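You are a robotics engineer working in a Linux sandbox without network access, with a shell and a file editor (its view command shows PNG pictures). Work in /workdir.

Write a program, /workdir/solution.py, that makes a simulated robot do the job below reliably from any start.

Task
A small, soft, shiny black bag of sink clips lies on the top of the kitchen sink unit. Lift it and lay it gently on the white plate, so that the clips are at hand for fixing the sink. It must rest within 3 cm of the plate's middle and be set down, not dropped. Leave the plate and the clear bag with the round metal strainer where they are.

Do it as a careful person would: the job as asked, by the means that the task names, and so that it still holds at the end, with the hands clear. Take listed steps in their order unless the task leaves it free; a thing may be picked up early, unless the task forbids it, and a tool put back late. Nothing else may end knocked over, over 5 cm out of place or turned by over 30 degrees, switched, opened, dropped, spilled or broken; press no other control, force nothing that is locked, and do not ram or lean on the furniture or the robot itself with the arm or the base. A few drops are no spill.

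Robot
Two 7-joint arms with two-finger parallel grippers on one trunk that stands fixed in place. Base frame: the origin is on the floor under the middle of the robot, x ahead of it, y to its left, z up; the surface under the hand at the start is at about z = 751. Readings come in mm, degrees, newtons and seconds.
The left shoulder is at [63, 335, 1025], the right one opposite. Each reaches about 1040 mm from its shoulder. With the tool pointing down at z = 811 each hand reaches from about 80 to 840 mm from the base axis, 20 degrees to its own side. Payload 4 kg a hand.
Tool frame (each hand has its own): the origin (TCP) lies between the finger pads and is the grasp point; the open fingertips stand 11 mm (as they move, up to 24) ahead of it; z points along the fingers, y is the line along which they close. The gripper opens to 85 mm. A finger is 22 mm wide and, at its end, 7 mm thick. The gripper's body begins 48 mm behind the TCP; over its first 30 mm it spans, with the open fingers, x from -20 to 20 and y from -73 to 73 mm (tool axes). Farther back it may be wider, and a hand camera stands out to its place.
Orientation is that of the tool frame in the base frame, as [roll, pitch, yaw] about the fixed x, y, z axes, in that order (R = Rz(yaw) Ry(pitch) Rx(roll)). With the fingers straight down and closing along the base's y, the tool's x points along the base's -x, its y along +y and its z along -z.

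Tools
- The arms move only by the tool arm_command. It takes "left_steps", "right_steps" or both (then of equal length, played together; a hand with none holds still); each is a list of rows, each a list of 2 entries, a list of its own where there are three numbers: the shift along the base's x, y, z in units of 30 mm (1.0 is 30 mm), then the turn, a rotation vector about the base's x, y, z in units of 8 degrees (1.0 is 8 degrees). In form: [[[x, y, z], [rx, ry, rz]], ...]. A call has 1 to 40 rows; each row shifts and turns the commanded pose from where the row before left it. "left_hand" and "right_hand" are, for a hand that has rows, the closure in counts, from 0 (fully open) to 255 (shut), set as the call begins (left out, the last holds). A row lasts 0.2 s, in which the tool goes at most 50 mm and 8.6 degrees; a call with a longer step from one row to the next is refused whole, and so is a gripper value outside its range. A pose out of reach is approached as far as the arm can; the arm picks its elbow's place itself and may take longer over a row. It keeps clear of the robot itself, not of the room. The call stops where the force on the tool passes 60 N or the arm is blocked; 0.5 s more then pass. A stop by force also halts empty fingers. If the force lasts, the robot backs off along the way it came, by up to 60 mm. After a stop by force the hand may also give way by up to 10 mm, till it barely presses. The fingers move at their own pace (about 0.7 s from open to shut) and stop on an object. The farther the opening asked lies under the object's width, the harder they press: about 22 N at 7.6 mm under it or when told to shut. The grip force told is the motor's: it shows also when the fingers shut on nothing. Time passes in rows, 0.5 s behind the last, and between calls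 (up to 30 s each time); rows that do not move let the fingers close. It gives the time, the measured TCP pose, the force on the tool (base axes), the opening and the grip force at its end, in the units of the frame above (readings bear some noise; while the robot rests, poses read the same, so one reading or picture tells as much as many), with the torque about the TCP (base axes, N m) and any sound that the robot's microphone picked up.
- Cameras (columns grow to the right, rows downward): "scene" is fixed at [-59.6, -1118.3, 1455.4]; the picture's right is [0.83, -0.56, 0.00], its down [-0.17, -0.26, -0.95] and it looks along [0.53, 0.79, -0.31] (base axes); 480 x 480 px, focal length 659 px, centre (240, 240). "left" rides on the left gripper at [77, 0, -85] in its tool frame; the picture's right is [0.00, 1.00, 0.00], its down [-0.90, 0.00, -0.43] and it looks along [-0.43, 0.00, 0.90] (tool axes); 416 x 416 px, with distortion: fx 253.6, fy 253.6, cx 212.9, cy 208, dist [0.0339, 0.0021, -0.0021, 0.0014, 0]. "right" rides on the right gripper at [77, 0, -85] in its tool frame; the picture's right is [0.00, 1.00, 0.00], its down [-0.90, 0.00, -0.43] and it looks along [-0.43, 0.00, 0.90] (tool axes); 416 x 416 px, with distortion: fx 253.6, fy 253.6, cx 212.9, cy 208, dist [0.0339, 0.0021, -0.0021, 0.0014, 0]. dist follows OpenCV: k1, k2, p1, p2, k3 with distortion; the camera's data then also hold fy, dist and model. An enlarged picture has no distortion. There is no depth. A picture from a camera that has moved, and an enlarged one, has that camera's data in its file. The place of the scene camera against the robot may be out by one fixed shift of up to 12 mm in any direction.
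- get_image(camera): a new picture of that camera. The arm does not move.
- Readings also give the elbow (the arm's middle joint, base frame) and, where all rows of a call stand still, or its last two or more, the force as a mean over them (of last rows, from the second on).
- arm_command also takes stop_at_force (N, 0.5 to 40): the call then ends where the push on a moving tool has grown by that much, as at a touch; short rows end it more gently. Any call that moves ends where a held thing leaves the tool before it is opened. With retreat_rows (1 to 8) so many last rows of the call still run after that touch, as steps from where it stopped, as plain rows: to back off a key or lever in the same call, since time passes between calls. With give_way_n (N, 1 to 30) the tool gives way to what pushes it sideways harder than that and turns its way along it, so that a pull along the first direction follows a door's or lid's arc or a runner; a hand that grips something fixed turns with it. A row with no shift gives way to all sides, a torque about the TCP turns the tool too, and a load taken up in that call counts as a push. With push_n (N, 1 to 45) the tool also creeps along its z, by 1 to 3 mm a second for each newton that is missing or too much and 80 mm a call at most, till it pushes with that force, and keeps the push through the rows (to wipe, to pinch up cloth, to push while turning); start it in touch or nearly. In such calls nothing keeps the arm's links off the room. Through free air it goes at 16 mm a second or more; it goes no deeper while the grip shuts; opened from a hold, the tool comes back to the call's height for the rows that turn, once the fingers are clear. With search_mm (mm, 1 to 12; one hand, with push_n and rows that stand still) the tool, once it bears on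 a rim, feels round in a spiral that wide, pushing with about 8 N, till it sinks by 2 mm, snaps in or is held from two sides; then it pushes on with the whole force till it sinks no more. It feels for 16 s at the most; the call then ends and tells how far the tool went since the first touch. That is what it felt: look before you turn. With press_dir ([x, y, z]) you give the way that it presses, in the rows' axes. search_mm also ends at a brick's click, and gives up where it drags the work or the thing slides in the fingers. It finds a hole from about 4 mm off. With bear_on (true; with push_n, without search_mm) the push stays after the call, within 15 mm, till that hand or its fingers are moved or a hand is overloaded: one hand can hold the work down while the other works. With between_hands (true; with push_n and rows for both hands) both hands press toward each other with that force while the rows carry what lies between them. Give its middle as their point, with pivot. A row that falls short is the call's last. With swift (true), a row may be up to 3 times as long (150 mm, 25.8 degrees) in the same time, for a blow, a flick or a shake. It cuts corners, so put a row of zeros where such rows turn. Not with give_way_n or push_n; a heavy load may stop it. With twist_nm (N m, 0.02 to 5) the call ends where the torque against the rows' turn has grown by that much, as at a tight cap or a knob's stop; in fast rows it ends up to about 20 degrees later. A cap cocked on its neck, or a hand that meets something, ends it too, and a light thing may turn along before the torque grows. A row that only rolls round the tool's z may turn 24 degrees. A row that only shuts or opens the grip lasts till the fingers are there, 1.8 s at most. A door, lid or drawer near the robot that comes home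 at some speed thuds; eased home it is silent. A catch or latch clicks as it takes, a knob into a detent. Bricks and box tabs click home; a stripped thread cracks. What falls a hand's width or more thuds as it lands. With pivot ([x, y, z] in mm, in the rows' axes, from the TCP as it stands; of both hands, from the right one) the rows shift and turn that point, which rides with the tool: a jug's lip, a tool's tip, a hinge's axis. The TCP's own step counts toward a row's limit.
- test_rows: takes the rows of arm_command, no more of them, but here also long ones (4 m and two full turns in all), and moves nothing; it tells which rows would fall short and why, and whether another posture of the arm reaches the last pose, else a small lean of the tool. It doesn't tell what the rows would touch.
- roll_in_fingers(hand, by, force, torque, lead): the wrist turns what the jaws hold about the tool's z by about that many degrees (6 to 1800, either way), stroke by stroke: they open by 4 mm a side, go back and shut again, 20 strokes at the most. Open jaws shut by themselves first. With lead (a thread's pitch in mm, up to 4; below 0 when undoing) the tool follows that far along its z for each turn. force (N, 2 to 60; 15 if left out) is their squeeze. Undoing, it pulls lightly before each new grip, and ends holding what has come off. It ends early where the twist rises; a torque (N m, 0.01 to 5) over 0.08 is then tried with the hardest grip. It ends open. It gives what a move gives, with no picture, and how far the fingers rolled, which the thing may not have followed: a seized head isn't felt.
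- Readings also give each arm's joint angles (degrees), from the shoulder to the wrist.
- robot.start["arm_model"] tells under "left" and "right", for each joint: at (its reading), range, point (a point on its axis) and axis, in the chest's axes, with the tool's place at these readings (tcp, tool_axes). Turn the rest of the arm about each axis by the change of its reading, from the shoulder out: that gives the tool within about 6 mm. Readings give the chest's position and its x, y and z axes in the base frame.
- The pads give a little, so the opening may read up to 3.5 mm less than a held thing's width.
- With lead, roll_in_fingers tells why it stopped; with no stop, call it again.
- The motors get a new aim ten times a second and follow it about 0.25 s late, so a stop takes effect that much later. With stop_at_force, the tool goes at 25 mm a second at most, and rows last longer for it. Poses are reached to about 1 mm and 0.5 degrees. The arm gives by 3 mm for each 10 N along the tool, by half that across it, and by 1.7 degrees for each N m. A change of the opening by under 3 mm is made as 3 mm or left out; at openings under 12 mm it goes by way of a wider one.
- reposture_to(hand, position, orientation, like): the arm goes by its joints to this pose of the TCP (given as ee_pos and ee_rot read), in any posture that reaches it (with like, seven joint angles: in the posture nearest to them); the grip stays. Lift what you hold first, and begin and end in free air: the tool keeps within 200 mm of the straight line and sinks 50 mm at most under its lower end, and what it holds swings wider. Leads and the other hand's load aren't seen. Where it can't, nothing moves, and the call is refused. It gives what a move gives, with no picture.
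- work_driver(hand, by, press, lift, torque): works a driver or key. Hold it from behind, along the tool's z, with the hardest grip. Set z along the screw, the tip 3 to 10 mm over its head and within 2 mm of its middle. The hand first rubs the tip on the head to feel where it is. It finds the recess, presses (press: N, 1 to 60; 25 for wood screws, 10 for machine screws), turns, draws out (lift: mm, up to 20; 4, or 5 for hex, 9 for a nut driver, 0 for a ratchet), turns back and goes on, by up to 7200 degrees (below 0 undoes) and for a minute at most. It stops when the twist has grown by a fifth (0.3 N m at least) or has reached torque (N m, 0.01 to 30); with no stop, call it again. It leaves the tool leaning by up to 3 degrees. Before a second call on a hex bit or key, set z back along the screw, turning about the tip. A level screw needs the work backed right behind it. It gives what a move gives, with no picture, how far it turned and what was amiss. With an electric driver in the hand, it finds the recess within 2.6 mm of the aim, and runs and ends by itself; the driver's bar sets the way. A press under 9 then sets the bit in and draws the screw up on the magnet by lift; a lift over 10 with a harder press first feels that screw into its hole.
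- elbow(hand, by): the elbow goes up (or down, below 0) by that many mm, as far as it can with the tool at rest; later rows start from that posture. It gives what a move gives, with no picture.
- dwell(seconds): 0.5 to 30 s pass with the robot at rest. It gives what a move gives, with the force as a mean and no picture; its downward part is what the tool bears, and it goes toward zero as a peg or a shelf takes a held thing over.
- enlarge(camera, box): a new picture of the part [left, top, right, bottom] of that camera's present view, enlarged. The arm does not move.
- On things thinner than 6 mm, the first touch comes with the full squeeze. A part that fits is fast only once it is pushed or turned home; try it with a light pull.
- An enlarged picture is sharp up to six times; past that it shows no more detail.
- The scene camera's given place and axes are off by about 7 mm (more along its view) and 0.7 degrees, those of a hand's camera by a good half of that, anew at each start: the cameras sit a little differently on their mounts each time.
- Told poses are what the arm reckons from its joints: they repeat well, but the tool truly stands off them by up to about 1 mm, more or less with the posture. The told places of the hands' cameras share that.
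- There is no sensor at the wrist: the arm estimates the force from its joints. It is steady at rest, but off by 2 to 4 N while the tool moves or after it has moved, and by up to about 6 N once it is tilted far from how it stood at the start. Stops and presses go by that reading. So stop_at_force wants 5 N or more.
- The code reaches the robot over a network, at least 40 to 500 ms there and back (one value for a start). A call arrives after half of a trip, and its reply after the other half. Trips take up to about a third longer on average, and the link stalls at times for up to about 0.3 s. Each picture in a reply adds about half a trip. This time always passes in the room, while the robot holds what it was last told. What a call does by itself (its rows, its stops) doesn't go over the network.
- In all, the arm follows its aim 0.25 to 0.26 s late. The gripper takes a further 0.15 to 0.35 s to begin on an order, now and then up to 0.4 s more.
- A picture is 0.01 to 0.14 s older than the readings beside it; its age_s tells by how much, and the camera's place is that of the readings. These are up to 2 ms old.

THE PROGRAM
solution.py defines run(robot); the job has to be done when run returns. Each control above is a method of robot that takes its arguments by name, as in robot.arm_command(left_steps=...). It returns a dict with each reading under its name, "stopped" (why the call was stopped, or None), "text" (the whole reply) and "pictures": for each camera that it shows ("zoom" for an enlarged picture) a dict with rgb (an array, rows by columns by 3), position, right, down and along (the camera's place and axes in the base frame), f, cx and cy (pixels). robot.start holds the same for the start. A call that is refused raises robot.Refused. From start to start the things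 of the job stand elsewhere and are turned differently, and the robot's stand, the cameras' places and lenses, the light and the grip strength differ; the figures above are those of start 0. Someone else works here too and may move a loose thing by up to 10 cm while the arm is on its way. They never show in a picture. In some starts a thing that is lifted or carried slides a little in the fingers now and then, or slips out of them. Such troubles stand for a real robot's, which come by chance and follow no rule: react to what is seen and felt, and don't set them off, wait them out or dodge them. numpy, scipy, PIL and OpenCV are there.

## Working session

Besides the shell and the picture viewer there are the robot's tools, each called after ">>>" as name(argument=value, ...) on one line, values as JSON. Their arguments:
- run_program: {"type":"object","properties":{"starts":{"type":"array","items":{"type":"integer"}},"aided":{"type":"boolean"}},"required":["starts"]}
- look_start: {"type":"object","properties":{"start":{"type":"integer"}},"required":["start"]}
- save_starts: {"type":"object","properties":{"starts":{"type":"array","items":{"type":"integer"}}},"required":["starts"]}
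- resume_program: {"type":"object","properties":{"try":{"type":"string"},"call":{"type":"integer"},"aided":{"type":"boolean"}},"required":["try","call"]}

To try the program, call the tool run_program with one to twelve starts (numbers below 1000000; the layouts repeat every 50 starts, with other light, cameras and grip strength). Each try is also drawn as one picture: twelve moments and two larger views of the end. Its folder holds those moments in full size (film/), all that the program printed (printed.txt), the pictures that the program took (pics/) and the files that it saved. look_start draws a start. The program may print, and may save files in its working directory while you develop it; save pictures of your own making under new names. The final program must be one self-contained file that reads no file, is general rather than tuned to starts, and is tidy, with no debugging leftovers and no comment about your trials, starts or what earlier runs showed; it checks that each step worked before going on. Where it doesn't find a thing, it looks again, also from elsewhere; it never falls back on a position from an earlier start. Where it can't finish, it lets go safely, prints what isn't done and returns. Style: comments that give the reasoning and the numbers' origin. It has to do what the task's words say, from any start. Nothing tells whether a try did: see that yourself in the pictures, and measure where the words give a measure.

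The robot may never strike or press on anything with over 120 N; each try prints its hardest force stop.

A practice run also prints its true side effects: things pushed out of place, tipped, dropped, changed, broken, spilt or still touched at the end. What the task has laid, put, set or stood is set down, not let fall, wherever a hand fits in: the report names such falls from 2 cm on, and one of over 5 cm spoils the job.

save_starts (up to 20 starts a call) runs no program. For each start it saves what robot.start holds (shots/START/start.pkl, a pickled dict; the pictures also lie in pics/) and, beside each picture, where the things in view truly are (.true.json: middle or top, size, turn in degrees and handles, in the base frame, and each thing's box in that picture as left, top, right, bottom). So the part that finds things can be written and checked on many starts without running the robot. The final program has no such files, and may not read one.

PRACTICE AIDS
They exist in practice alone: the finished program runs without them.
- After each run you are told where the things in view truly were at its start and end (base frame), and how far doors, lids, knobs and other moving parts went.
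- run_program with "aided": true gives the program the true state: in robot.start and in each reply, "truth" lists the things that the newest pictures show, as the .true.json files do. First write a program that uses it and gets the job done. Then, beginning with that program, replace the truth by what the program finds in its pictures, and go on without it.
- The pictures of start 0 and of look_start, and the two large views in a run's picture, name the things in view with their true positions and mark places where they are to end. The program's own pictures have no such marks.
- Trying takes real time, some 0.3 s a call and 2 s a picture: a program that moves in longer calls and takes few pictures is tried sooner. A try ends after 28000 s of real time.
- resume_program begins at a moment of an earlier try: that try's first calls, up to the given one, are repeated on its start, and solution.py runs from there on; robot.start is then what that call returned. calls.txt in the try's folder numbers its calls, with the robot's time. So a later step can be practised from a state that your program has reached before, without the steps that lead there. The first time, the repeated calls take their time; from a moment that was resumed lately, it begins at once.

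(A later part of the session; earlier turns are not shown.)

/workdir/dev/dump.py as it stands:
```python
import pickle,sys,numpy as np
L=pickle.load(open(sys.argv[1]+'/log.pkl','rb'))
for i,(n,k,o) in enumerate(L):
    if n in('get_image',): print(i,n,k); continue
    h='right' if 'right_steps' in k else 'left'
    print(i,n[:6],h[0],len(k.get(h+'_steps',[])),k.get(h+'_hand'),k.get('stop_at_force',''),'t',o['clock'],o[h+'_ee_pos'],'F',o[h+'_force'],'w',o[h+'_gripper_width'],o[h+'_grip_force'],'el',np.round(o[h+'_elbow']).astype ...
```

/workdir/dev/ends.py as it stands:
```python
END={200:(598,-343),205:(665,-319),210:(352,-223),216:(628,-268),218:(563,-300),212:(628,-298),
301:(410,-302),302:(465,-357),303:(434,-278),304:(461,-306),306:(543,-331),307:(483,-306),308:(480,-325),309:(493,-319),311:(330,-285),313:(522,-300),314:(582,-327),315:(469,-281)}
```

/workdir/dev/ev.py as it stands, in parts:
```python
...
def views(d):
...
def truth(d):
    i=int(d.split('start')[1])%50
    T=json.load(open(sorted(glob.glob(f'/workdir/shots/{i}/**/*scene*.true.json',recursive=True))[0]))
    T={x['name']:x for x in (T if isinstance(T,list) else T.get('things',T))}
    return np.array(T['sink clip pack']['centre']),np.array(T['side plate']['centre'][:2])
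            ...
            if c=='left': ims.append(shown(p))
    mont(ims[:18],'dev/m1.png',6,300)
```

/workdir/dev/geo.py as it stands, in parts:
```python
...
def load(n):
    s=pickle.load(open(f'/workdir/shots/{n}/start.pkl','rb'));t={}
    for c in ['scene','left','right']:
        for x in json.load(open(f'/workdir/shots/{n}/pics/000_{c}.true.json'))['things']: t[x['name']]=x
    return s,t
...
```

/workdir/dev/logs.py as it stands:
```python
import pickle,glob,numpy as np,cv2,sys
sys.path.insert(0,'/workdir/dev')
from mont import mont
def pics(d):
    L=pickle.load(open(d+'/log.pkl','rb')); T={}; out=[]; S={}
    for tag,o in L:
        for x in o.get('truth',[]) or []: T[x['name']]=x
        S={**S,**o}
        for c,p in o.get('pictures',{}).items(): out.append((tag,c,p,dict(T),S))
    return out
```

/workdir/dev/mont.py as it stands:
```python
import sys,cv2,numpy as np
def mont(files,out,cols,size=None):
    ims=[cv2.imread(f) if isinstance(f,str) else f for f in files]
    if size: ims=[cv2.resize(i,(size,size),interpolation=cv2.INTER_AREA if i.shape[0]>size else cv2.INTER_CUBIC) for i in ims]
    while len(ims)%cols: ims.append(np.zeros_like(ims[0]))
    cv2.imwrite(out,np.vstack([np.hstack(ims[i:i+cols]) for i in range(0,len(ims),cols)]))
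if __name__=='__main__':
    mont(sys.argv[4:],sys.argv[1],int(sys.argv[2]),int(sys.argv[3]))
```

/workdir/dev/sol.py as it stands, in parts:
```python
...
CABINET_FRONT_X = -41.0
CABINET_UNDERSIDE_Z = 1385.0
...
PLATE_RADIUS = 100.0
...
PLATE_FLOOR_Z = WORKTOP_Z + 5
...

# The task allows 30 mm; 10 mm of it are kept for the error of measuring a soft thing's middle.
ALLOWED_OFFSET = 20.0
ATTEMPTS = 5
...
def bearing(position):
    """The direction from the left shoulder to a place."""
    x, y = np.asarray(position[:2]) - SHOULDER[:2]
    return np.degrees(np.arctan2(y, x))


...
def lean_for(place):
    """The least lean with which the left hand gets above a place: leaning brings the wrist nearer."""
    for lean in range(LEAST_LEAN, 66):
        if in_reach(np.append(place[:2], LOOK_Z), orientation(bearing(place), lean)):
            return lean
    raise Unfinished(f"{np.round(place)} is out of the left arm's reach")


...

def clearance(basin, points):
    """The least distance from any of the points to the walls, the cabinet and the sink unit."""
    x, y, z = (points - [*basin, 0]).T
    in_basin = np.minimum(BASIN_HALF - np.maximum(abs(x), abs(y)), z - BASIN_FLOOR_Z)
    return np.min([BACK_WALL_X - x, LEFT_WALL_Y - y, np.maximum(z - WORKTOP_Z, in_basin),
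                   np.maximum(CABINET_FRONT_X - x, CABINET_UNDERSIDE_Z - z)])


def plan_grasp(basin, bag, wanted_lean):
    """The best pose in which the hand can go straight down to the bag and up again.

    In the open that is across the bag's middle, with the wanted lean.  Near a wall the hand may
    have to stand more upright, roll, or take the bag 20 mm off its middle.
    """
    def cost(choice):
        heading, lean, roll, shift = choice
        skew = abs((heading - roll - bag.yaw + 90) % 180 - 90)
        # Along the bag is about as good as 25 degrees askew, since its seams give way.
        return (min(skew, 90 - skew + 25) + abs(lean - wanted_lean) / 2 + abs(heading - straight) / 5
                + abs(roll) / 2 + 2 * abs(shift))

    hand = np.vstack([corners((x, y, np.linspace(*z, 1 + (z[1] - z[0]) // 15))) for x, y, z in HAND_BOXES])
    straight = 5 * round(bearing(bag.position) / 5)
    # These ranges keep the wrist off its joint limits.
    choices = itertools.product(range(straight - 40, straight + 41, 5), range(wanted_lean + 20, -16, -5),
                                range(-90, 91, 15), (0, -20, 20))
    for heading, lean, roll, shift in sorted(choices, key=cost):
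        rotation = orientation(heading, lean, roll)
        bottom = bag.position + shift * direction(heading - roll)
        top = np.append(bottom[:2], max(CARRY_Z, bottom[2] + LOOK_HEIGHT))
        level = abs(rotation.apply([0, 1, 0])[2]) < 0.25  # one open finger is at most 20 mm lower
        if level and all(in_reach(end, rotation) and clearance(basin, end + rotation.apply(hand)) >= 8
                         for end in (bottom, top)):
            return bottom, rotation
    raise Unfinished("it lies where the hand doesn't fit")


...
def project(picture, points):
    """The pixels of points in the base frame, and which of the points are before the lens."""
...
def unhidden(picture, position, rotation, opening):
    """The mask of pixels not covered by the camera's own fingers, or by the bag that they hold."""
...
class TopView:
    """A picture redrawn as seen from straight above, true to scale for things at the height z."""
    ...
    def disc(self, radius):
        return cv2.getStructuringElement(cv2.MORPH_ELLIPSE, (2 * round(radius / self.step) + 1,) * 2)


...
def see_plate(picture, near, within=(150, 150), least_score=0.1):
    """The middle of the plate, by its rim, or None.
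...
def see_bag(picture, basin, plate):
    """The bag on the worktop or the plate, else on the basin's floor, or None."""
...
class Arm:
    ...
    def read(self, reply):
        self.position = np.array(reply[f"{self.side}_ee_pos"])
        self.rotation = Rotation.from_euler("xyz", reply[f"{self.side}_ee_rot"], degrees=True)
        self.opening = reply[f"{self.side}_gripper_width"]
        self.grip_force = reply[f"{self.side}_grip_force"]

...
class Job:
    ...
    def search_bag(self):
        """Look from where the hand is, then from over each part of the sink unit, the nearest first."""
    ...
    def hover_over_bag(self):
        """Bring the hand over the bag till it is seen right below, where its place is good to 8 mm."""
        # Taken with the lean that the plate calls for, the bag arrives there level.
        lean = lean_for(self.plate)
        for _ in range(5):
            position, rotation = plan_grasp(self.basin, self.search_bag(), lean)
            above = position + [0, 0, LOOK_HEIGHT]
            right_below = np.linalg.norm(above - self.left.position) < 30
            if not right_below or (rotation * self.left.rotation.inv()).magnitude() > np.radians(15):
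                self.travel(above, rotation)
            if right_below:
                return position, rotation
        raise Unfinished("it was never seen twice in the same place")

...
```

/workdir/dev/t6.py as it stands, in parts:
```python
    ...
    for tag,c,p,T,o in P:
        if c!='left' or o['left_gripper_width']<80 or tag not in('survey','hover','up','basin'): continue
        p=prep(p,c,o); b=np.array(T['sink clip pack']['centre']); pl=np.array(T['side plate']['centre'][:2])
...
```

```bash
cd /workdir; python3 - <<'E'
s=open('dev/sol.py').read()
def rep(a,b):
    global s
    assert s.count(a)==1,(s.count(a),a); s=s.replace(a,b)
rep('''def clearance(basin, points):
    """The least distance from any of the points to the walls, the cabinet and the sink unit."""
''','''def clearance(basin, plate, points):
    """The least distance from any of the points to the furniture or the plate, which may overhang the basin."""
''')
rep('''                   np.maximum(CABINET_FRONT_X - x, CABINET_UNDERSIDE_Z - z)])''','''                   np.maximum(CABINET_FRONT_X - x, CABINET_UNDERSIDE_Z - z),
                   np.maximum(np.linalg.norm(points[:, :2] - plate, axis=1) - PLATE_RADIUS, z - PLATE_FLOOR_Z)])''')
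rep("def plan_grasp(basin, bag, wanted_lean):","def plan_grasp(basin, plate, bag):")
rep("In the open that is across the bag's middle, with the wanted lean.  Near a wall the hand may\n    have to stand more upright, roll, or take the bag 20 mm off its middle.",
    "In the open that is across the bag's middle, with the lean that the plate calls for, so that the\n    bag arrives there level.  Near a wall the hand may have to stand more upright, roll, or take the\n    bag 20 mm off its middle.")
rep('''    straight = 5 * round(bearing(bag.position) / 5)
''','''    straight, wanted_lean = 5 * round(bearing(bag.position) / 5), lean_for(plate)
''')
rep("clearance(basin, end + rotation","clearance(basin, plate, end + rotation")
rep('''        # Taken with the lean that the plate calls for, the bag arrives there level.
        lean = lean_for(self.plate)
''','')
rep("plan_grasp(self.basin, self.search_bag(), lean)","plan_grasp(self.basin, self.plate, self.search_bag())")
open('dev/sol.py','w').write(s)
import sys; sys.path.insert(0,'dev')
from ev import *
ims=[]
for n in (400,405,408,411,412,407):
    V=views(f'runs/010_start{n}')
    H=[v for v in V if v[3]['left_gripper_width']<70 and v[1]=='left']
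    W=[v for v in V if v[0]<H[0][0]]
    first=[v for v in V if v[0]>12][0]
    for i,c,p,S in (first,W[-1],H[-2],V[-1]):
        im=p['rgb'][...,::-1].copy(); cv2.putText(im,'%d %d'%(n,i),(5,25),0,.7,(0,255,255),2); ims.append(im)
mont([ims[4*j+i] for i in range(4) for j in range(6)],'dev/m1.png',6,300)
E
```

```text
(no output)
```

View /workdir/dev/m1.png

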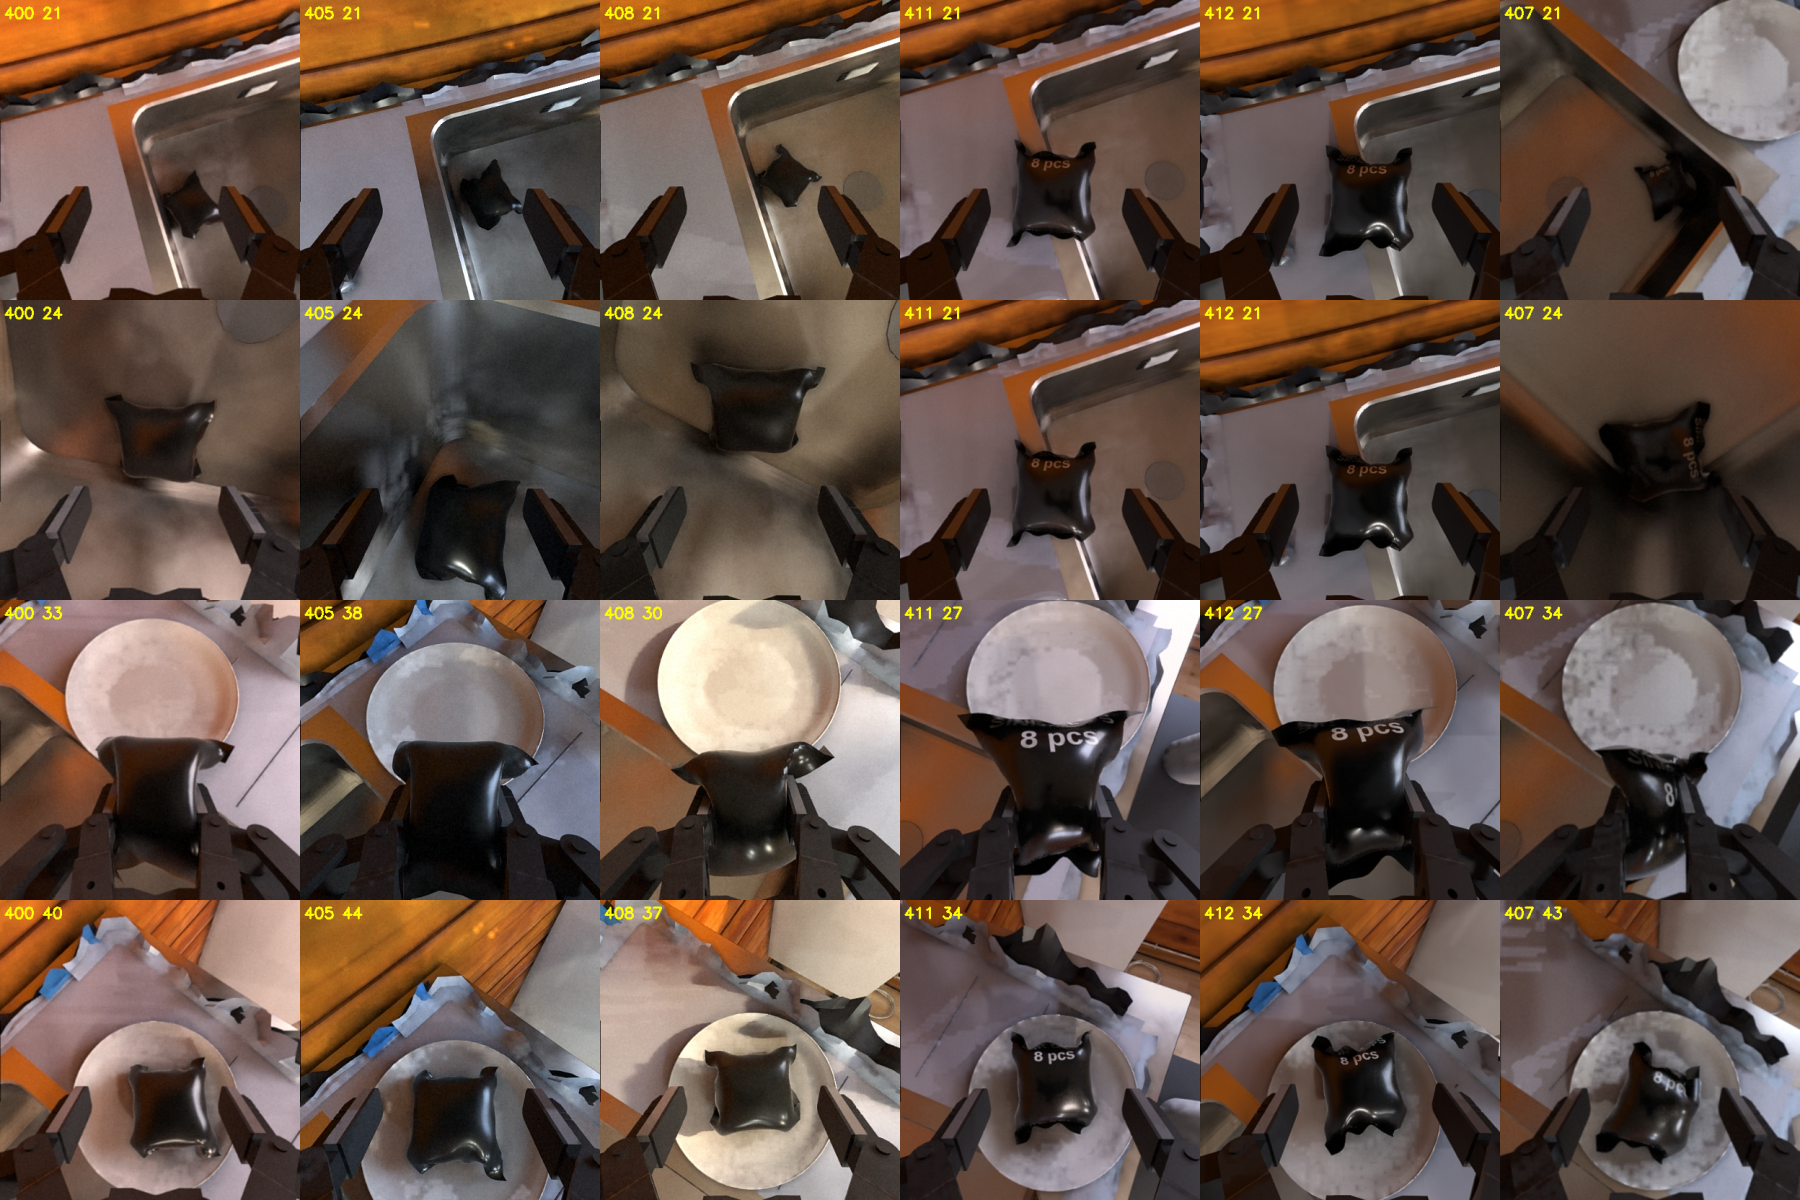

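```bash
cd /workdir; cat > dev/t10.py <<'E'
from ev import *
import sol
ims=[]
for d,e in (('runs/010_start400',(575,-341)),('runs/010_start405',(671,-321)),('runs/010_start412',(632,-317)),('runs/008_start306',(543,-331)),('runs/008_start309',(493,-319)),('runs/008_start314',(582,-327))):
    b,pl=truth(d); B=b[:2]-[674,297]+[561,-18]; p=views(d)[-1][2]
    v=TopView(p,947,pl,(130,130),1.); q=see_plate(p,pl); r=see_bag(p,B,pl)
    w=TopView(p,947,pl,(130,130),2.5)
    shade=cv2.morphologyEx(cv2.GaussianBlur(np.log(w.rgb[...,1]+10),(0,0),1.),cv2.MORPH_OPEN,w.disc(8))
    im=v.rgb[...,::-1].astype('uint8').copy(); o=v.xy[0,0]
    sh=cv2.cvtColor(cv2.resize(np.clip((shade-2.5)*85,0,255).astype('uint8'),(260,260),interpolation=cv2.INTER_NEAREST),cv2.COLOR_GRAY2BGR)
    for I in (im,sh):
        for X,c,rad in((e,(0,255,0),2),(r.position[:2],(0,0,255),2),(q,(255,255,0),100),(q,(255,255,0),1)): cv2.circle(I,tuple((X-o)[::-1].round().astype(int)),rad,c,1)
    ims+= [im,sh]
mont(ims[::2]+ims[1::2],'dev/m1.png',6,300)
E
python3 dev/t10.py
```

```text
(no output)
```

View /workdir/dev/m1.png

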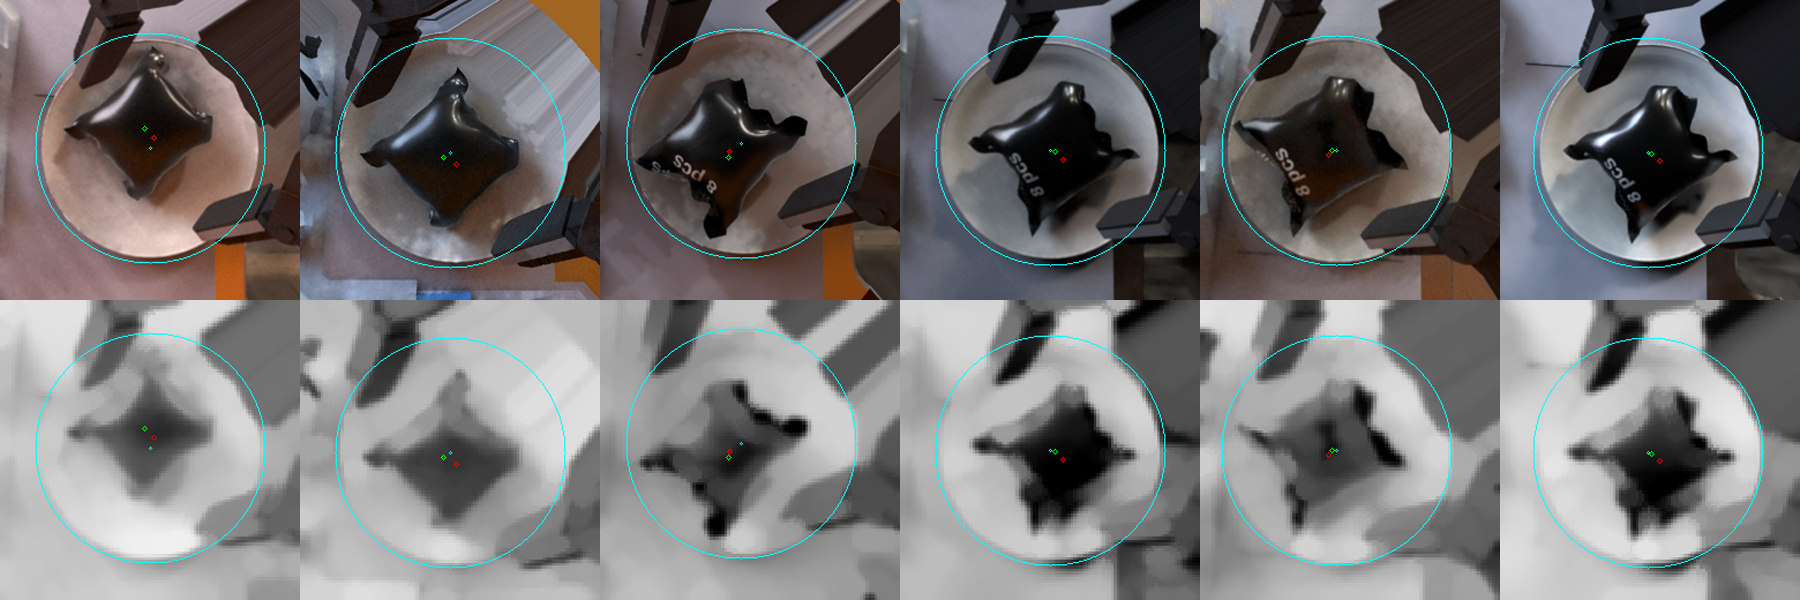

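```bash
cd /workdir; cat >> dev/ends.py <<'E'
END2={400:(575,-341),405:(671,-321),411:(331,-302),401:(391,-290),403:(452,-271),406:(540,-332),407:(480,-301),408:(475,-323),409:(498,-305),412:(632,-317),413:(514,-307)}
E
cat > dev/t11.py <<'E'
from ev import *; from ends import END,END2
import sol,os
from scipy import ndimage
from logs import pics
np.set_printoptions(suppress=True,precision=1,linewidth=200,floatmode='fixed',sign=' ')
if not os.path.exists('dev/D.pkl'):
  D=[]
  for d in sorted(glob.glob('runs/00[78]_*')+glob.glob('runs/010_*')):
    n=int(d.split('start')[1]); b,pl=truth(d); V=views(d); B=b[:2]-[674,297]+[561,-18]
    D.append(('hover',[v for v in V if v[0]==8][0][2],B,pl,b[:2],-10,0)); p=V[-1][2]
    if n in END or n in END2: D.append(('up' if n in END else 'up2',p,B,pl,np.array({**END,**END2}[n]),bearing(pl),see_plate(p,pl)-pl))
  for d in sorted(glob.glob('runs/006_*')):
    P=pics(d); B=np.array(P[0][3]['sink clip pack']['centre'][:2])-[674,297]+[561,-18]
    for tag,c,p,T,o in P:
        if tag=='hover':
            p=dict(p,unhidden=unhidden(p,np.array(o['left_ee_pos']),Rotation.from_euler('xyz',o['left_ee_rot'],degrees=True),85))
            D.append(('odd',p,B,np.array(T['side plate']['centre'][:2]),np.array(T['sink clip pack']['centre'][:2]),0,0))
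  D=[(x,r) for x in D for r in [see_bag(*x[1:4])] if r]; pickle.dump(D,open('dev/D.pkl','wb'))
D=pickle.load(open('dev/D.pkl','rb'))
def refine(p,c,op,sig,med,it=2):
    for _ in range(it):
        a=np.radians(np.arange(0,360,5)); rad=np.arange(15,80.); u=np.stack([np.cos(a),np.sin(a)],-1)
        pts=np.insert(c[:2]+u[:,None]*rad[:,None],2,c[2],axis=-1); px=project(p,pts)[0].astype(np.float32)
        sh=np.log(cv2.remap(p['rgb'][...,1].astype(np.float32),px,None,cv2.INTER_LINEAR)+10)
        sh=ndimage.gaussian_filter1d(sh,.7,axis=0,mode='wrap')
        if op: sh=ndimage.grey_opening(sh,(1,op))
        g=ndimage.gaussian_filter1d(sh,sig,axis=1,order=1)
        r=rad[10:][g[:,10:].argmax(1)]; r=ndimage.median_filter(r,med,mode='wrap')
        c=np.append(c[:2]+2*(u*r[:,None]).mean(0),c[2])
    return c
def show(name,f):
    res={}
    for (tag,p,B,pl,t,h,off),r in D:
        h=np.radians(h); M=np.array([[np.cos(h),np.sin(h)],[-np.sin(h),np.cos(h)]])
        res.setdefault(tag,[]).append(M@(f(p,r.position)[:2]-t-off))
    print(name,*[f'{k} {np.mean(v,0)} {np.std(v,0)} {np.linalg.norm(v,axis=1).max():.0f} |' for k,v in res.items()])
show('base',lambda p,c:c)
for op in (0,9,15):
  for sig in (1,2):
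    for med in (5,11):
        show((op,sig,med),lambda p,c:refine(p,c,op,sig,med))
E
python3 dev/t11.py
```

```text
base hover [ 2.0  1.1] [ 2.8  2.7] 9 | up [-2.8  6.4] [ 1.8  1.7] 10 | up2 [-1.4  7.5] [ 3.5  2.5] 13 | odd [ 4.9 -0.5] [ 4.1  5.2] 18 |
(0, 1, 5) hover [-5.4 -1.6] [ 2.9  2.5] 12 | up [-9.4 -2.0] [ 3.5  2.4] 18 | up2 [-5.2  2.2] [ 4.1  3.9] 14 | odd [-0.1  1.6] [ 5.0  5.2] 14 |
(0, 1, 11) hover [-5.5 -1.0] [ 2.9  2.5] 12 | up [-10.2  -2.3] [ 3.2  2.9] 18 | up2 [-5.7  1.7] [ 3.5  3.2] 14 | odd [-0.5  2.3] [ 5.2  4.8] 13 |
(0, 2, 5) hover [-4.1 -0.3] [ 2.7  2.7] 11 | up [-7.7 -0.4] [ 3.3  3.4] 17 | up2 [-4.0  2.1] [ 3.5  2.6] 10 | odd [ 1.8  0.6] [ 5.0  5.1] 13 |
(0, 2, 11) hover [-4.0  0.9] [ 3.1  2.4] 9 | up [-8.7 -0.7] [ 3.8  4.4] 17 | up2 [-4.1  1.6] [ 3.2  3.2] 11 | odd [ 1.4  1.4] [ 5.3  4.7] 14 |
(9, 1, 5) hover [-2.8 -2.4] [ 2.6  2.8] 10 | up [-5.5 -1.2] [ 3.6  2.9] 17 | up2 [-2.8  0.8] [ 2.4  1.9] 8 | odd [ 1.9  0.3] [ 4.9  4.7] 14 |
(9, 1, 11) hover [-2.8 -1.9] [ 2.6  2.7] 10 | up [-6.8 -1.3] [ 3.9  3.6] 18 | up2 [-3.4  0.4] [ 2.7  2.5] 8 | odd [ 1.7  0.2] [ 4.4  4.7] 13 |
(9, 2, 5) hover [-2.0 -1.3] [ 2.5  2.8] 9 | up [-4.6  0.5] [ 3.5  4.4] 17 | up2 [-2.9  2.1] [ 2.1  2.2] 8 | odd [ 2.9 -0.5] [ 5.0  4.5] 14 |
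(9, 2, 11) hover [-2.0 -0.7] [ 2.7  2.7] 8 | up [-5.7  0.1] [ 3.1  4.7] 17 | up2 [-3.1  1.6] [ 2.2  2.9] 9 | odd [ 2.8 -0.0] [ 4.6  4.9] 13 |
(15, 1, 5) hover [-2.8 -2.9] [ 2.7  2.8] 11 | up [-4.7 -1.2] [ 3.3  2.9] 14 | up2 [-2.5  0.4] [ 2.3  2.5] 7 | odd [ 2.2 -0.9] [ 4.7  4.8] 13 |
(15, 1, 11) hover [-3.0 -2.2] [ 2.6  2.7] 11 | up [-5.1 -1.3] [ 2.8  3.1] 11 | up2 [-2.8 -0.2] [ 2.7  2.7] 7 | odd [ 1.7 -0.4] [ 4.8  4.9] 13 |
(15, 2, 5) hover [-2.3 -2.5] [ 2.6  2.8] 10 | up [-4.5 -0.5] [ 2.9  3.3] 13 | up2 [-2.6  1.1] [ 2.9  3.1] 9 | odd [ 3.1 -1.6] [ 4.9  4.9] 14 |
(15, 2, 11) hover [-2.5 -1.9] [ 2.6  2.6] 10 | up [-4.7 -0.4] [ 2.5  3.5] 10 | up2 [-2.6  0.4] [ 2.8  3.5] 9 | odd [ 2.7 -1.0] [ 5.0  5.1] 13 |
```

```bash
cd /workdir; python3 - <<'E'
s=open('dev/sol.py').read()
def rep(a,b):
    global s
    assert s.count(a)==1,(s.count(a),a); s=s.replace(a,b)
rep('''# The task allows 30 mm; 10 mm of it are kept for the error of measuring a soft thing's middle.
ALLOWED_OFFSET = 20.0''','''# The task allows 30 mm; sheen and shadow can shift the bag's apparent middle by up to 13 mm.
ALLOWED_OFFSET = 30.0 - 13.0''')
open('dev/sol.py','w').write(s)
E
(cat dev/sol.py dev/fault.py; echo "KINDS=['bag','bag','plate','plate','plate2','late','lift']") > solution.py; python3 -c "import solution"
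```

```text
(no output)
```

>>> run_program(starts=[500,501,502,503,504,505,506,507,508,509,510,511])

```text
start 500: the program ran to its end; ended at 123 s after 70 calls; force stops 0; side effects: none; picture: runs/012_start500/film.png
truly, at the start (base frame, mm): sink clip pack middle [674.0, 297.0, 947.0]; side plate middle [594.0, -336.0, 927.0], turned -128.0 degrees; strainer kit bag middle [420.0, 320.0, 935.0]; bagged sink strainer middle [420.0, 320.0, 928.0], turned -90.0 degrees
truly, at the end (base frame, mm): sink clip pack middle [627.0, -317.0, 952.0]; side plate middle [594.0, -336.0, 927.0], turned -128.0 degrees
fault bag [45. 30.  0.]
Looking for the bag again: it is not in the fingers.
The bag lies 23 mm from the plate's middle; taking it again.
The bag lies 27 mm from the plate's middle; taking it again.
The bag lies 28 mm from the plate's middle; taking it again.
Looking for the bag again: it is not in the fingers.
Not done: the bag is not laid on the plate, because the bag is not in the plate's middle after 5 attempts.

start 501: the program ran to its end; ended at 103 s after 62 calls; force stops 0; side effects: none; picture: runs/012_start501/film.png
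truly, at the start (base frame, mm): sink clip pack middle [674.0, 347.0, 947.0]; side plate middle [409.0, -300.0, 927.0], turned 175.0 degrees; strainer kit bag middle [420.0, 370.0, 935.0]; bagged sink strainer middle [420.0, 370.0, 928.0], turned -90.0 degrees
truly, at the end (base frame, mm): sink clip pack middle [416.0, -311.0, 949.0]; side plate middle [409.0, -300.0, 927.0], turned 175.0 degrees
fault plate [-31.  31.   0.]
The bag lies 47 mm from the plate's middle; taking it again.
The bag lies 21 mm from the plate's middle; taking it again.
Done: the bag lies 9 mm from the plate's middle.

start 502: the program ran to its end; ended at 62 s after 32 calls; force stops 0; side effects: none; picture: runs/012_start502/film.png
truly, at the start (base frame, mm): sink clip pack middle [624.0, 297.0, 947.0]; side plate middle [464.0, -355.0, 927.0], turned 165.0 degrees; strainer kit bag middle [370.0, 320.0, 935.0]; bagged sink strainer middle [370.0, 320.0, 928.0], turned -90.0 degrees
truly, at the end (base frame, mm): sink clip pack middle [470.0, -352.0, 948.0]; side plate middle [464.0, -355.0, 927.0], turned 165.0 degrees
fault bag [35.  0.  0.]
Looking for the bag again: it is not in the fingers.
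Done: the bag lies 14 mm from the plate's middle.

start 503: the program ran to its end; ended at 71 s after 32 calls; force stops 0; side effects: none; picture: runs/012_start503/film.png
truly, at the start (base frame, mm): sink clip pack middle [724.0, 347.0, 947.0]; side plate middle [443.0, -272.0, 927.0], turned -87.0 degrees; strainer kit bag middle [470.0, 370.0, 935.0]; bagged sink strainer middle [470.0, 370.0, 928.0], turned -90.0 degrees
truly, at the end (base frame, mm): sink clip pack middle [441.0, -271.0, 948.0]; side plate middle [443.0, -272.0, 927.0], turned -87.0 degrees
fault bag [45. 30.  0.]
Looking for the bag again: it is not in the fingers.
Done: the bag lies 9 mm from the plate's middle.

start 504: the program ran to its end; ended at 61 s after 34 calls; force stops 0; side effects: none; picture: runs/012_start504/film.png
truly, at the start (base frame, mm): sink clip pack middle [674.0, 347.0, 947.0]; side plate middle [464.0, -300.0, 927.0], turned -176.0 degrees; strainer kit bag middle [420.0, 370.0, 935.0]; bagged sink strainer middle [420.0, 370.0, 928.0], turned -90.0 degrees
truly, at the end (base frame, mm): sink clip pack middle [463.0, -296.0, 950.0]; side plate middle [464.0, -300.0, 927.0], turned -176.0 degrees
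fault lift 0.82
Looking for the bag again: it is not in the fingers.
Done: the bag lies 10 mm from the plate's middle.

start 505: the program ran to its end; ended at 95 s after 54 calls; force stops 0; side effects: none; picture: runs/012_start505/film.png
truly, at the start (base frame, mm): sink clip pack middle [674.0, 347.0, 947.0]; side plate middle [665.0, -315.0, 927.0], turned 65.0 degrees; strainer kit bag middle [420.0, 370.0, 935.0]; bagged sink strainer middle [420.0, 370.0, 928.0], turned -90.0 degrees
truly, at the end (base frame, mm): sink clip pack middle [669.0, -316.0, 949.0]; side plate middle [665.0, -315.0, 927.0], turned 65.0 degrees
fault late 0.39
Looking for the bag again: it slid out before it was set down.
Done: the bag lies 7 mm from the plate's middle.

start 506: the program ran to its end; ended at 72 s after 40 calls; force stops 0; side effects: none; picture: runs/012_start506/film.png
truly, at the start (base frame, mm): sink clip pack middle [624.0, 297.0, 947.0]; side plate middle [542.0, -335.0, 927.0], turned -58.0 degrees; strainer kit bag middle [370.0, 320.0, 935.0]; bagged sink strainer middle [370.0, 320.0, 928.0], turned -90.0 degrees
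truly, at the end (base frame, mm): sink clip pack middle [541.0, -338.0, 948.0]; side plate middle [542.0, -335.0, 927.0], turned -58.0 degrees
fault late 0.25
Looking for the bag again: it slid out before it was set down.
Done: the bag lies 3 mm from the plate's middle.

start 507: the program ran to its end; ended at 65 s after 32 calls; force stops 0; side effects: none; picture: runs/012_start507/film.png
truly, at the start (base frame, mm): sink clip pack middle [724.0, 347.0, 947.0]; side plate middle [488.0, -311.0, 927.0], turned -180.0 degrees; strainer kit bag middle [470.0, 370.0, 935.0]; bagged sink strainer middle [470.0, 370.0, 928.0], turned -90.0 degrees
truly, at the end (base frame, mm): sink clip pack middle [490.0, -314.0, 949.0]; side plate middle [488.0, -311.0, 927.0], turned -179.0 degrees
fault bag [  0. -35.   0.]
Looking for the bag again: it is not in the fingers.
Done: the bag lies 9 mm from the plate's middle.

start 508: the program ran to its end; ended at 50 s after 22 calls; force stops 0; side effects: none; picture: runs/012_start508/film.png
truly, at the start (base frame, mm): sink clip pack middle [624.0, 347.0, 947.0]; side plate middle [474.0, -317.0, 927.0], turned -153.0 degrees; strainer kit bag middle [370.0, 370.0, 935.0]; bagged sink strainer middle [370.0, 370.0, 928.0], turned -90.0 degrees
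truly, at the end (base frame, mm): sink clip pack middle [483.0, -309.0, 948.0]; side plate middle [474.0, -317.0, 927.0], turned -153.0 degrees
fault plate2 [-5. 31.  0.]
Done: the bag lies 14 mm from the plate's middle.

start 509: the program ran to its end; ended at 31 s after 23 calls; force stops 0; side effects: none; picture: runs/012_start509/film.png
truly, at the start (base frame, mm): sink clip pack middle [724.0, 347.0, 947.0]; side plate middle [493.0, -303.0, 927.0], turned -155.0 degrees; strainer kit bag middle [470.0, 370.0, 935.0]; bagged sink strainer middle [470.0, 370.0, 928.0], turned -90.0 degrees
truly, at the end (base frame, mm): sink clip pack middle [724.0, 347.0, 947.0]; side plate middle [493.0, -303.0, 927.0], turned -155.0 degrees; strainer kit bag middle [470.0, 370.0, 935.0]; bagged sink strainer middle [470.0, 370.0, 928.0], turned -90.0 degrees
fault bag [70.  0.  0.]
Not done: the bag is not laid on the plate, because it was never seen twice in the same place.

start 510: the program ran to its end; ended at 26 s after 23 calls; force stops 0; side effects: none; picture: runs/012_start510/film.png
truly, at the start (base frame, mm): sink clip pack middle [624.0, 397.0, 947.0]; side plate middle [354.0, -221.0, 927.0], turned 8.0 degrees; strainer kit bag middle [370.0, 420.0, 935.0]; bagged sink strainer middle [370.0, 420.0, 928.0], turned -90.0 degrees
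truly, at the end (base frame, mm): sink clip pack middle [624.0, 397.0, 947.0]; side plate middle [354.0, -221.0, 927.0], turned 8.0 degrees; strainer kit bag middle [370.0, 420.0, 935.0]; bagged sink strainer middle [370.0, 420.0, 928.0], turned -90.0 degrees
fault bag [70.  0.  0.]
Not done: the bag is not laid on the plate, because it was never seen twice in the same place.

start 511: the program ran to its end; ended at 127 s after 58 calls; force stops 0; side effects: none; picture: runs/012_start511/film.png
truly, at the start (base frame, mm): sink clip pack middle [624.0, 347.0, 947.0]; side plate middle [328.0, -288.0, 927.0], turned -57.0 degrees; strainer kit bag middle [370.0, 370.0, 935.0]; bagged sink strainer middle [370.0, 370.0, 928.0], turned -90.0 degrees
truly, at the end (base frame, mm): sink clip pack middle [372.0, -249.0, 954.0]; side plate middle [328.0, -288.0, 927.0], turned -57.0 degrees
fault bag [ 0. 35.  0.]
Looking for the bag again: it is not in the fingers.
The bag lies 32 mm from the plate's middle; taking it again.
Looking for the bag again: it is not in the fingers.
Looking for the bag again: it is not in the fingers.
Looking for the bag again: the fingers didn't get round it.
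Not done: the bag is not laid on the plate, because the bag is not in the plate's middle after 5 attempts.
```

```bash
cd /workdir; cat > dev/seq.py <<'E'
from ev import *
ims=[]
for d in sys.argv[1:]:
    b,pl=truth(d); B=b[:2]-[674,297]+[561,-18]
    for i,c,p,S in views(d):
        if i<7: continue
        im=p['rgb'][...,::-1].copy(); t=''
        if S[c+'_gripper_width']>70:
            r=see_bag(p,B,pl)
            if r:
                t='yaw %d f%.2f'%(r.yaw,r.fit); u=np.r_[np.cos(np.radians(r.yaw)),np.sin(np.radians(r.yaw)),0]*46
                q=project(p,np.array([r.position-u,r.position+u,r.position]))[0].round().astype(int); cv2.line(im,tuple(q[0]),tuple(q[1]),(0,255,0),2); cv2.circle(im,tuple(q[2]),4,(0,0,255),-1)
        cv2.putText(im,'%s %d %s'%(d.split('start')[1],i,t),(5,25),0,.7,(0,255,255),2); ims.append(im)
mont(ims[:35],'dev/m1.png',7,260)
E
python3 dev/seq.py runs/012_start500 runs/012_start511; python3 dev/dump.py runs/012_start511 | grep -v get_im | sed 's/ el .*\] \([a-z]*\)/ \1/' | cut -c1-120 | tail -n +8
```

```text
10 arm_co l 11 0 10 t 23.3 [626.0, 388.3, 955.2] F [-0.2, -0.2, 3.8] w 86.5 2.1 stopped in row 11 (left hand): the force
11 arm_co l 5 140  t 25.3 [626.3, 387.9, 967.1] F [-1.4, -1.9, 6.0] w 40.3 4.5  
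12 arm_co l 5 140  t 27.2 [625.7, 387.5, 1011.1] F [-1.4, -1.8, -1.2] w 38.3 0.0 stopped in row 5 (left hand): the held 
13 arm_co l 5 175  t 29.5 [625.8, 387.4, 1011.1] F [-1.2, -1.3, -1.0] w 26.4 0.0  
14 arm_co l 5 210  t 31.9 [625.8, 387.4, 1011.1] F [-1.1, -1.4, -0.9] w 14.5 0.1  
15 arm_co l 5 0  t 34.8 [625.8, 387.4, 1011.1] F [-1.0, -1.3, -1.0] w 85.1 0.1  
16 arm_co l 3 0  t 36.4 [625.2, 387.9, 1042.0] F [0.0, -2.2, -0.6] w 85.1 0.2  
18 arm_co l 3 0  t 39.0 [648.3, 390.1, 999.2] F [-2.0, 0.1, 0.0] w 85.1 0.0  
19 arm_co l 11 0 10 t 42.2 [648.6, 389.8, 944.9] F [-0.4, -2.3, -0.6] w 85.1 0.0  
20 arm_co l 5 140  t 44.8 [649.4, 391.2, 959.2] F [-2.3, -1.5, 4.8] w 43.6 13.0  
21 arm_co l 6 140  t 46.9 [648.4, 390.4, 1012.1] F [-1.8, -1.7, -2.1] w 41.2 9.7  
22 arm_co l 27 140  t 53.3 [281.3, -171.5, 1011.9] F [-1.4, 0.0, -4.2] w 41.2 9.7  
24 arm_co l 5 140  t 56.1 [329.1, -280.6, 1011.8] F [-1.2, -0.4, -2.7] w 41.2 10.3  
26 arm_co l 1 140  t 58.0 [327.2, -282.9, 1012.0] F [-0.6, 0.4, -2.9] w 41.2 9.4  
27 arm_co l 15 140 5 t 61.6 [327.8, -282.0, 970.8] F [0.8, -0.3, 0.6] w 41.6 11.2 stopped in row 13 (left hand): the for
28 arm_co l 5 0  t 64.2 [326.7, -282.3, 966.2] F [-0.5, -1.0, -0.3] w 85.1 0.0  
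29 arm_co l 9 0  t 67.0 [327.2, -282.9, 1046.4] F [-1.3, 1.0, -0.1] w 85.1 0.1  
32 arm_co l 1 0  t 70.2 [340.7, -255.6, 1041.4] F [-2.0, -1.1, -1.2] w 85.1 0.1  
34 arm_co l 3 0  t 72.8 [342.5, -254.7, 998.2] F [-1.0, -0.2, -0.5] w 85.1 0.1  
35 arm_co l 11 0 10 t 76.2 [343.0, -255.2, 957.8] F [-1.4, -1.3, 3.5] w 86.5 1.2 stopped in row 11 (left hand): the forc
36 arm_co l 5 140  t 78.2 [342.9, -255.3, 970.1] F [-2.8, 0.4, 5.4] w 40.3 5.2  
37 arm_co l 5 140  t 80.2 [342.4, -254.9, 1009.8] F [-1.7, -1.8, -2.6] w 38.3 0.0 stopped in row 5 (left hand): the held
38 arm_co l 5 175  t 82.6 [342.4, -254.9, 1009.7] F [-1.6, -1.9, -2.4] w 26.4 0.0  
39 arm_co l 5 210  t 84.9 [342.5, -254.9, 1009.7] F [-1.4, -1.9, -2.5] w 14.5 0.2  
40 arm_co l 5 0  t 87.9 [342.4, -255.0, 1009.7] F [-1.6, -1.9, -2.4] w 85.1 0.1  
41 arm_co l 3 0  t 89.4 [342.1, -254.0, 1042.2] F [-1.0, 0.7, -1.2] w 85.1 0.0  
43 arm_co l 3 0  t 92.0 [366.8, -247.3, 1042.1] F [-2.7, -0.3, 0.9] w 85.1 0.1  
44 arm_co l 3 0  t 93.5 [366.9, -247.5, 999.8] F [-1.3, -2.2, 0.6] w 85.1 0.2  
45 arm_co l 11 0 10 t 97.0 [366.8, -249.1, 957.1] F [-0.4, -1.2, 3.3] w 86.1 0.7 stopped in row 11 (left hand): the forc
46 arm_co l 5 140  t 99.0 [366.5, -248.6, 969.0] F [-2.9, -1.2, 7.4] w 41.2 8.6  
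47 arm_co l 5 140  t 101.0 [366.4, -247.8, 1009.7] F [-2.2, -2.2, 1.0] w 38.0 0.1 stopped in row 5 (left hand): the held
48 arm_co l 5 175  t 103.8 [366.5, -247.8, 1009.8] F [-2.2, -2.3, 1.2] w 26.7 0.1  
49 arm_co l 5 210  t 110.6 [366.5, -247.8, 1009.9] F [-1.9, -2.2, 1.4] w 15.2 0.1  
50 arm_co l 5 0  t 113.3 [366.5, -247.8, 1009.9] F [-2.2, -2.2, 1.2] w 85.1 0.1  
51 arm_co l 3 0  t 114.9 [366.4, -247.8, 1041.9] F [0.1, -0.1, -0.5] w 85.1 0.1  
53 arm_co l 1 0  t 117.3 [406.5, -247.6, 1042.7] F [-0.7, -1.7, -0.3] w 85.1 0.0  
55 arm_co l 3 0  t 119.9 [401.9, -244.2, 1000.7] F [-1.3, -2.1, -2.6] w 85.1 0.1  
56 arm_co l 11 0 10 t 123.2 [402.9, -245.0, 963.6] F [-1.5, -2.2, 4.1] w 86.5 1.3 stopped in row 11 (left hand): the for
57 arm_co l 6 0  t 125.4 [402.7, -243.6, 1038.4] F [-1.6, 0.7, -1.3] w 85.1 0.1  
58 arm_co l 1 0  t 126.5 [402.6, -243.4, 1038.3] F [-1.9, 1.5, -1.4] w 85.1 0.0  
```

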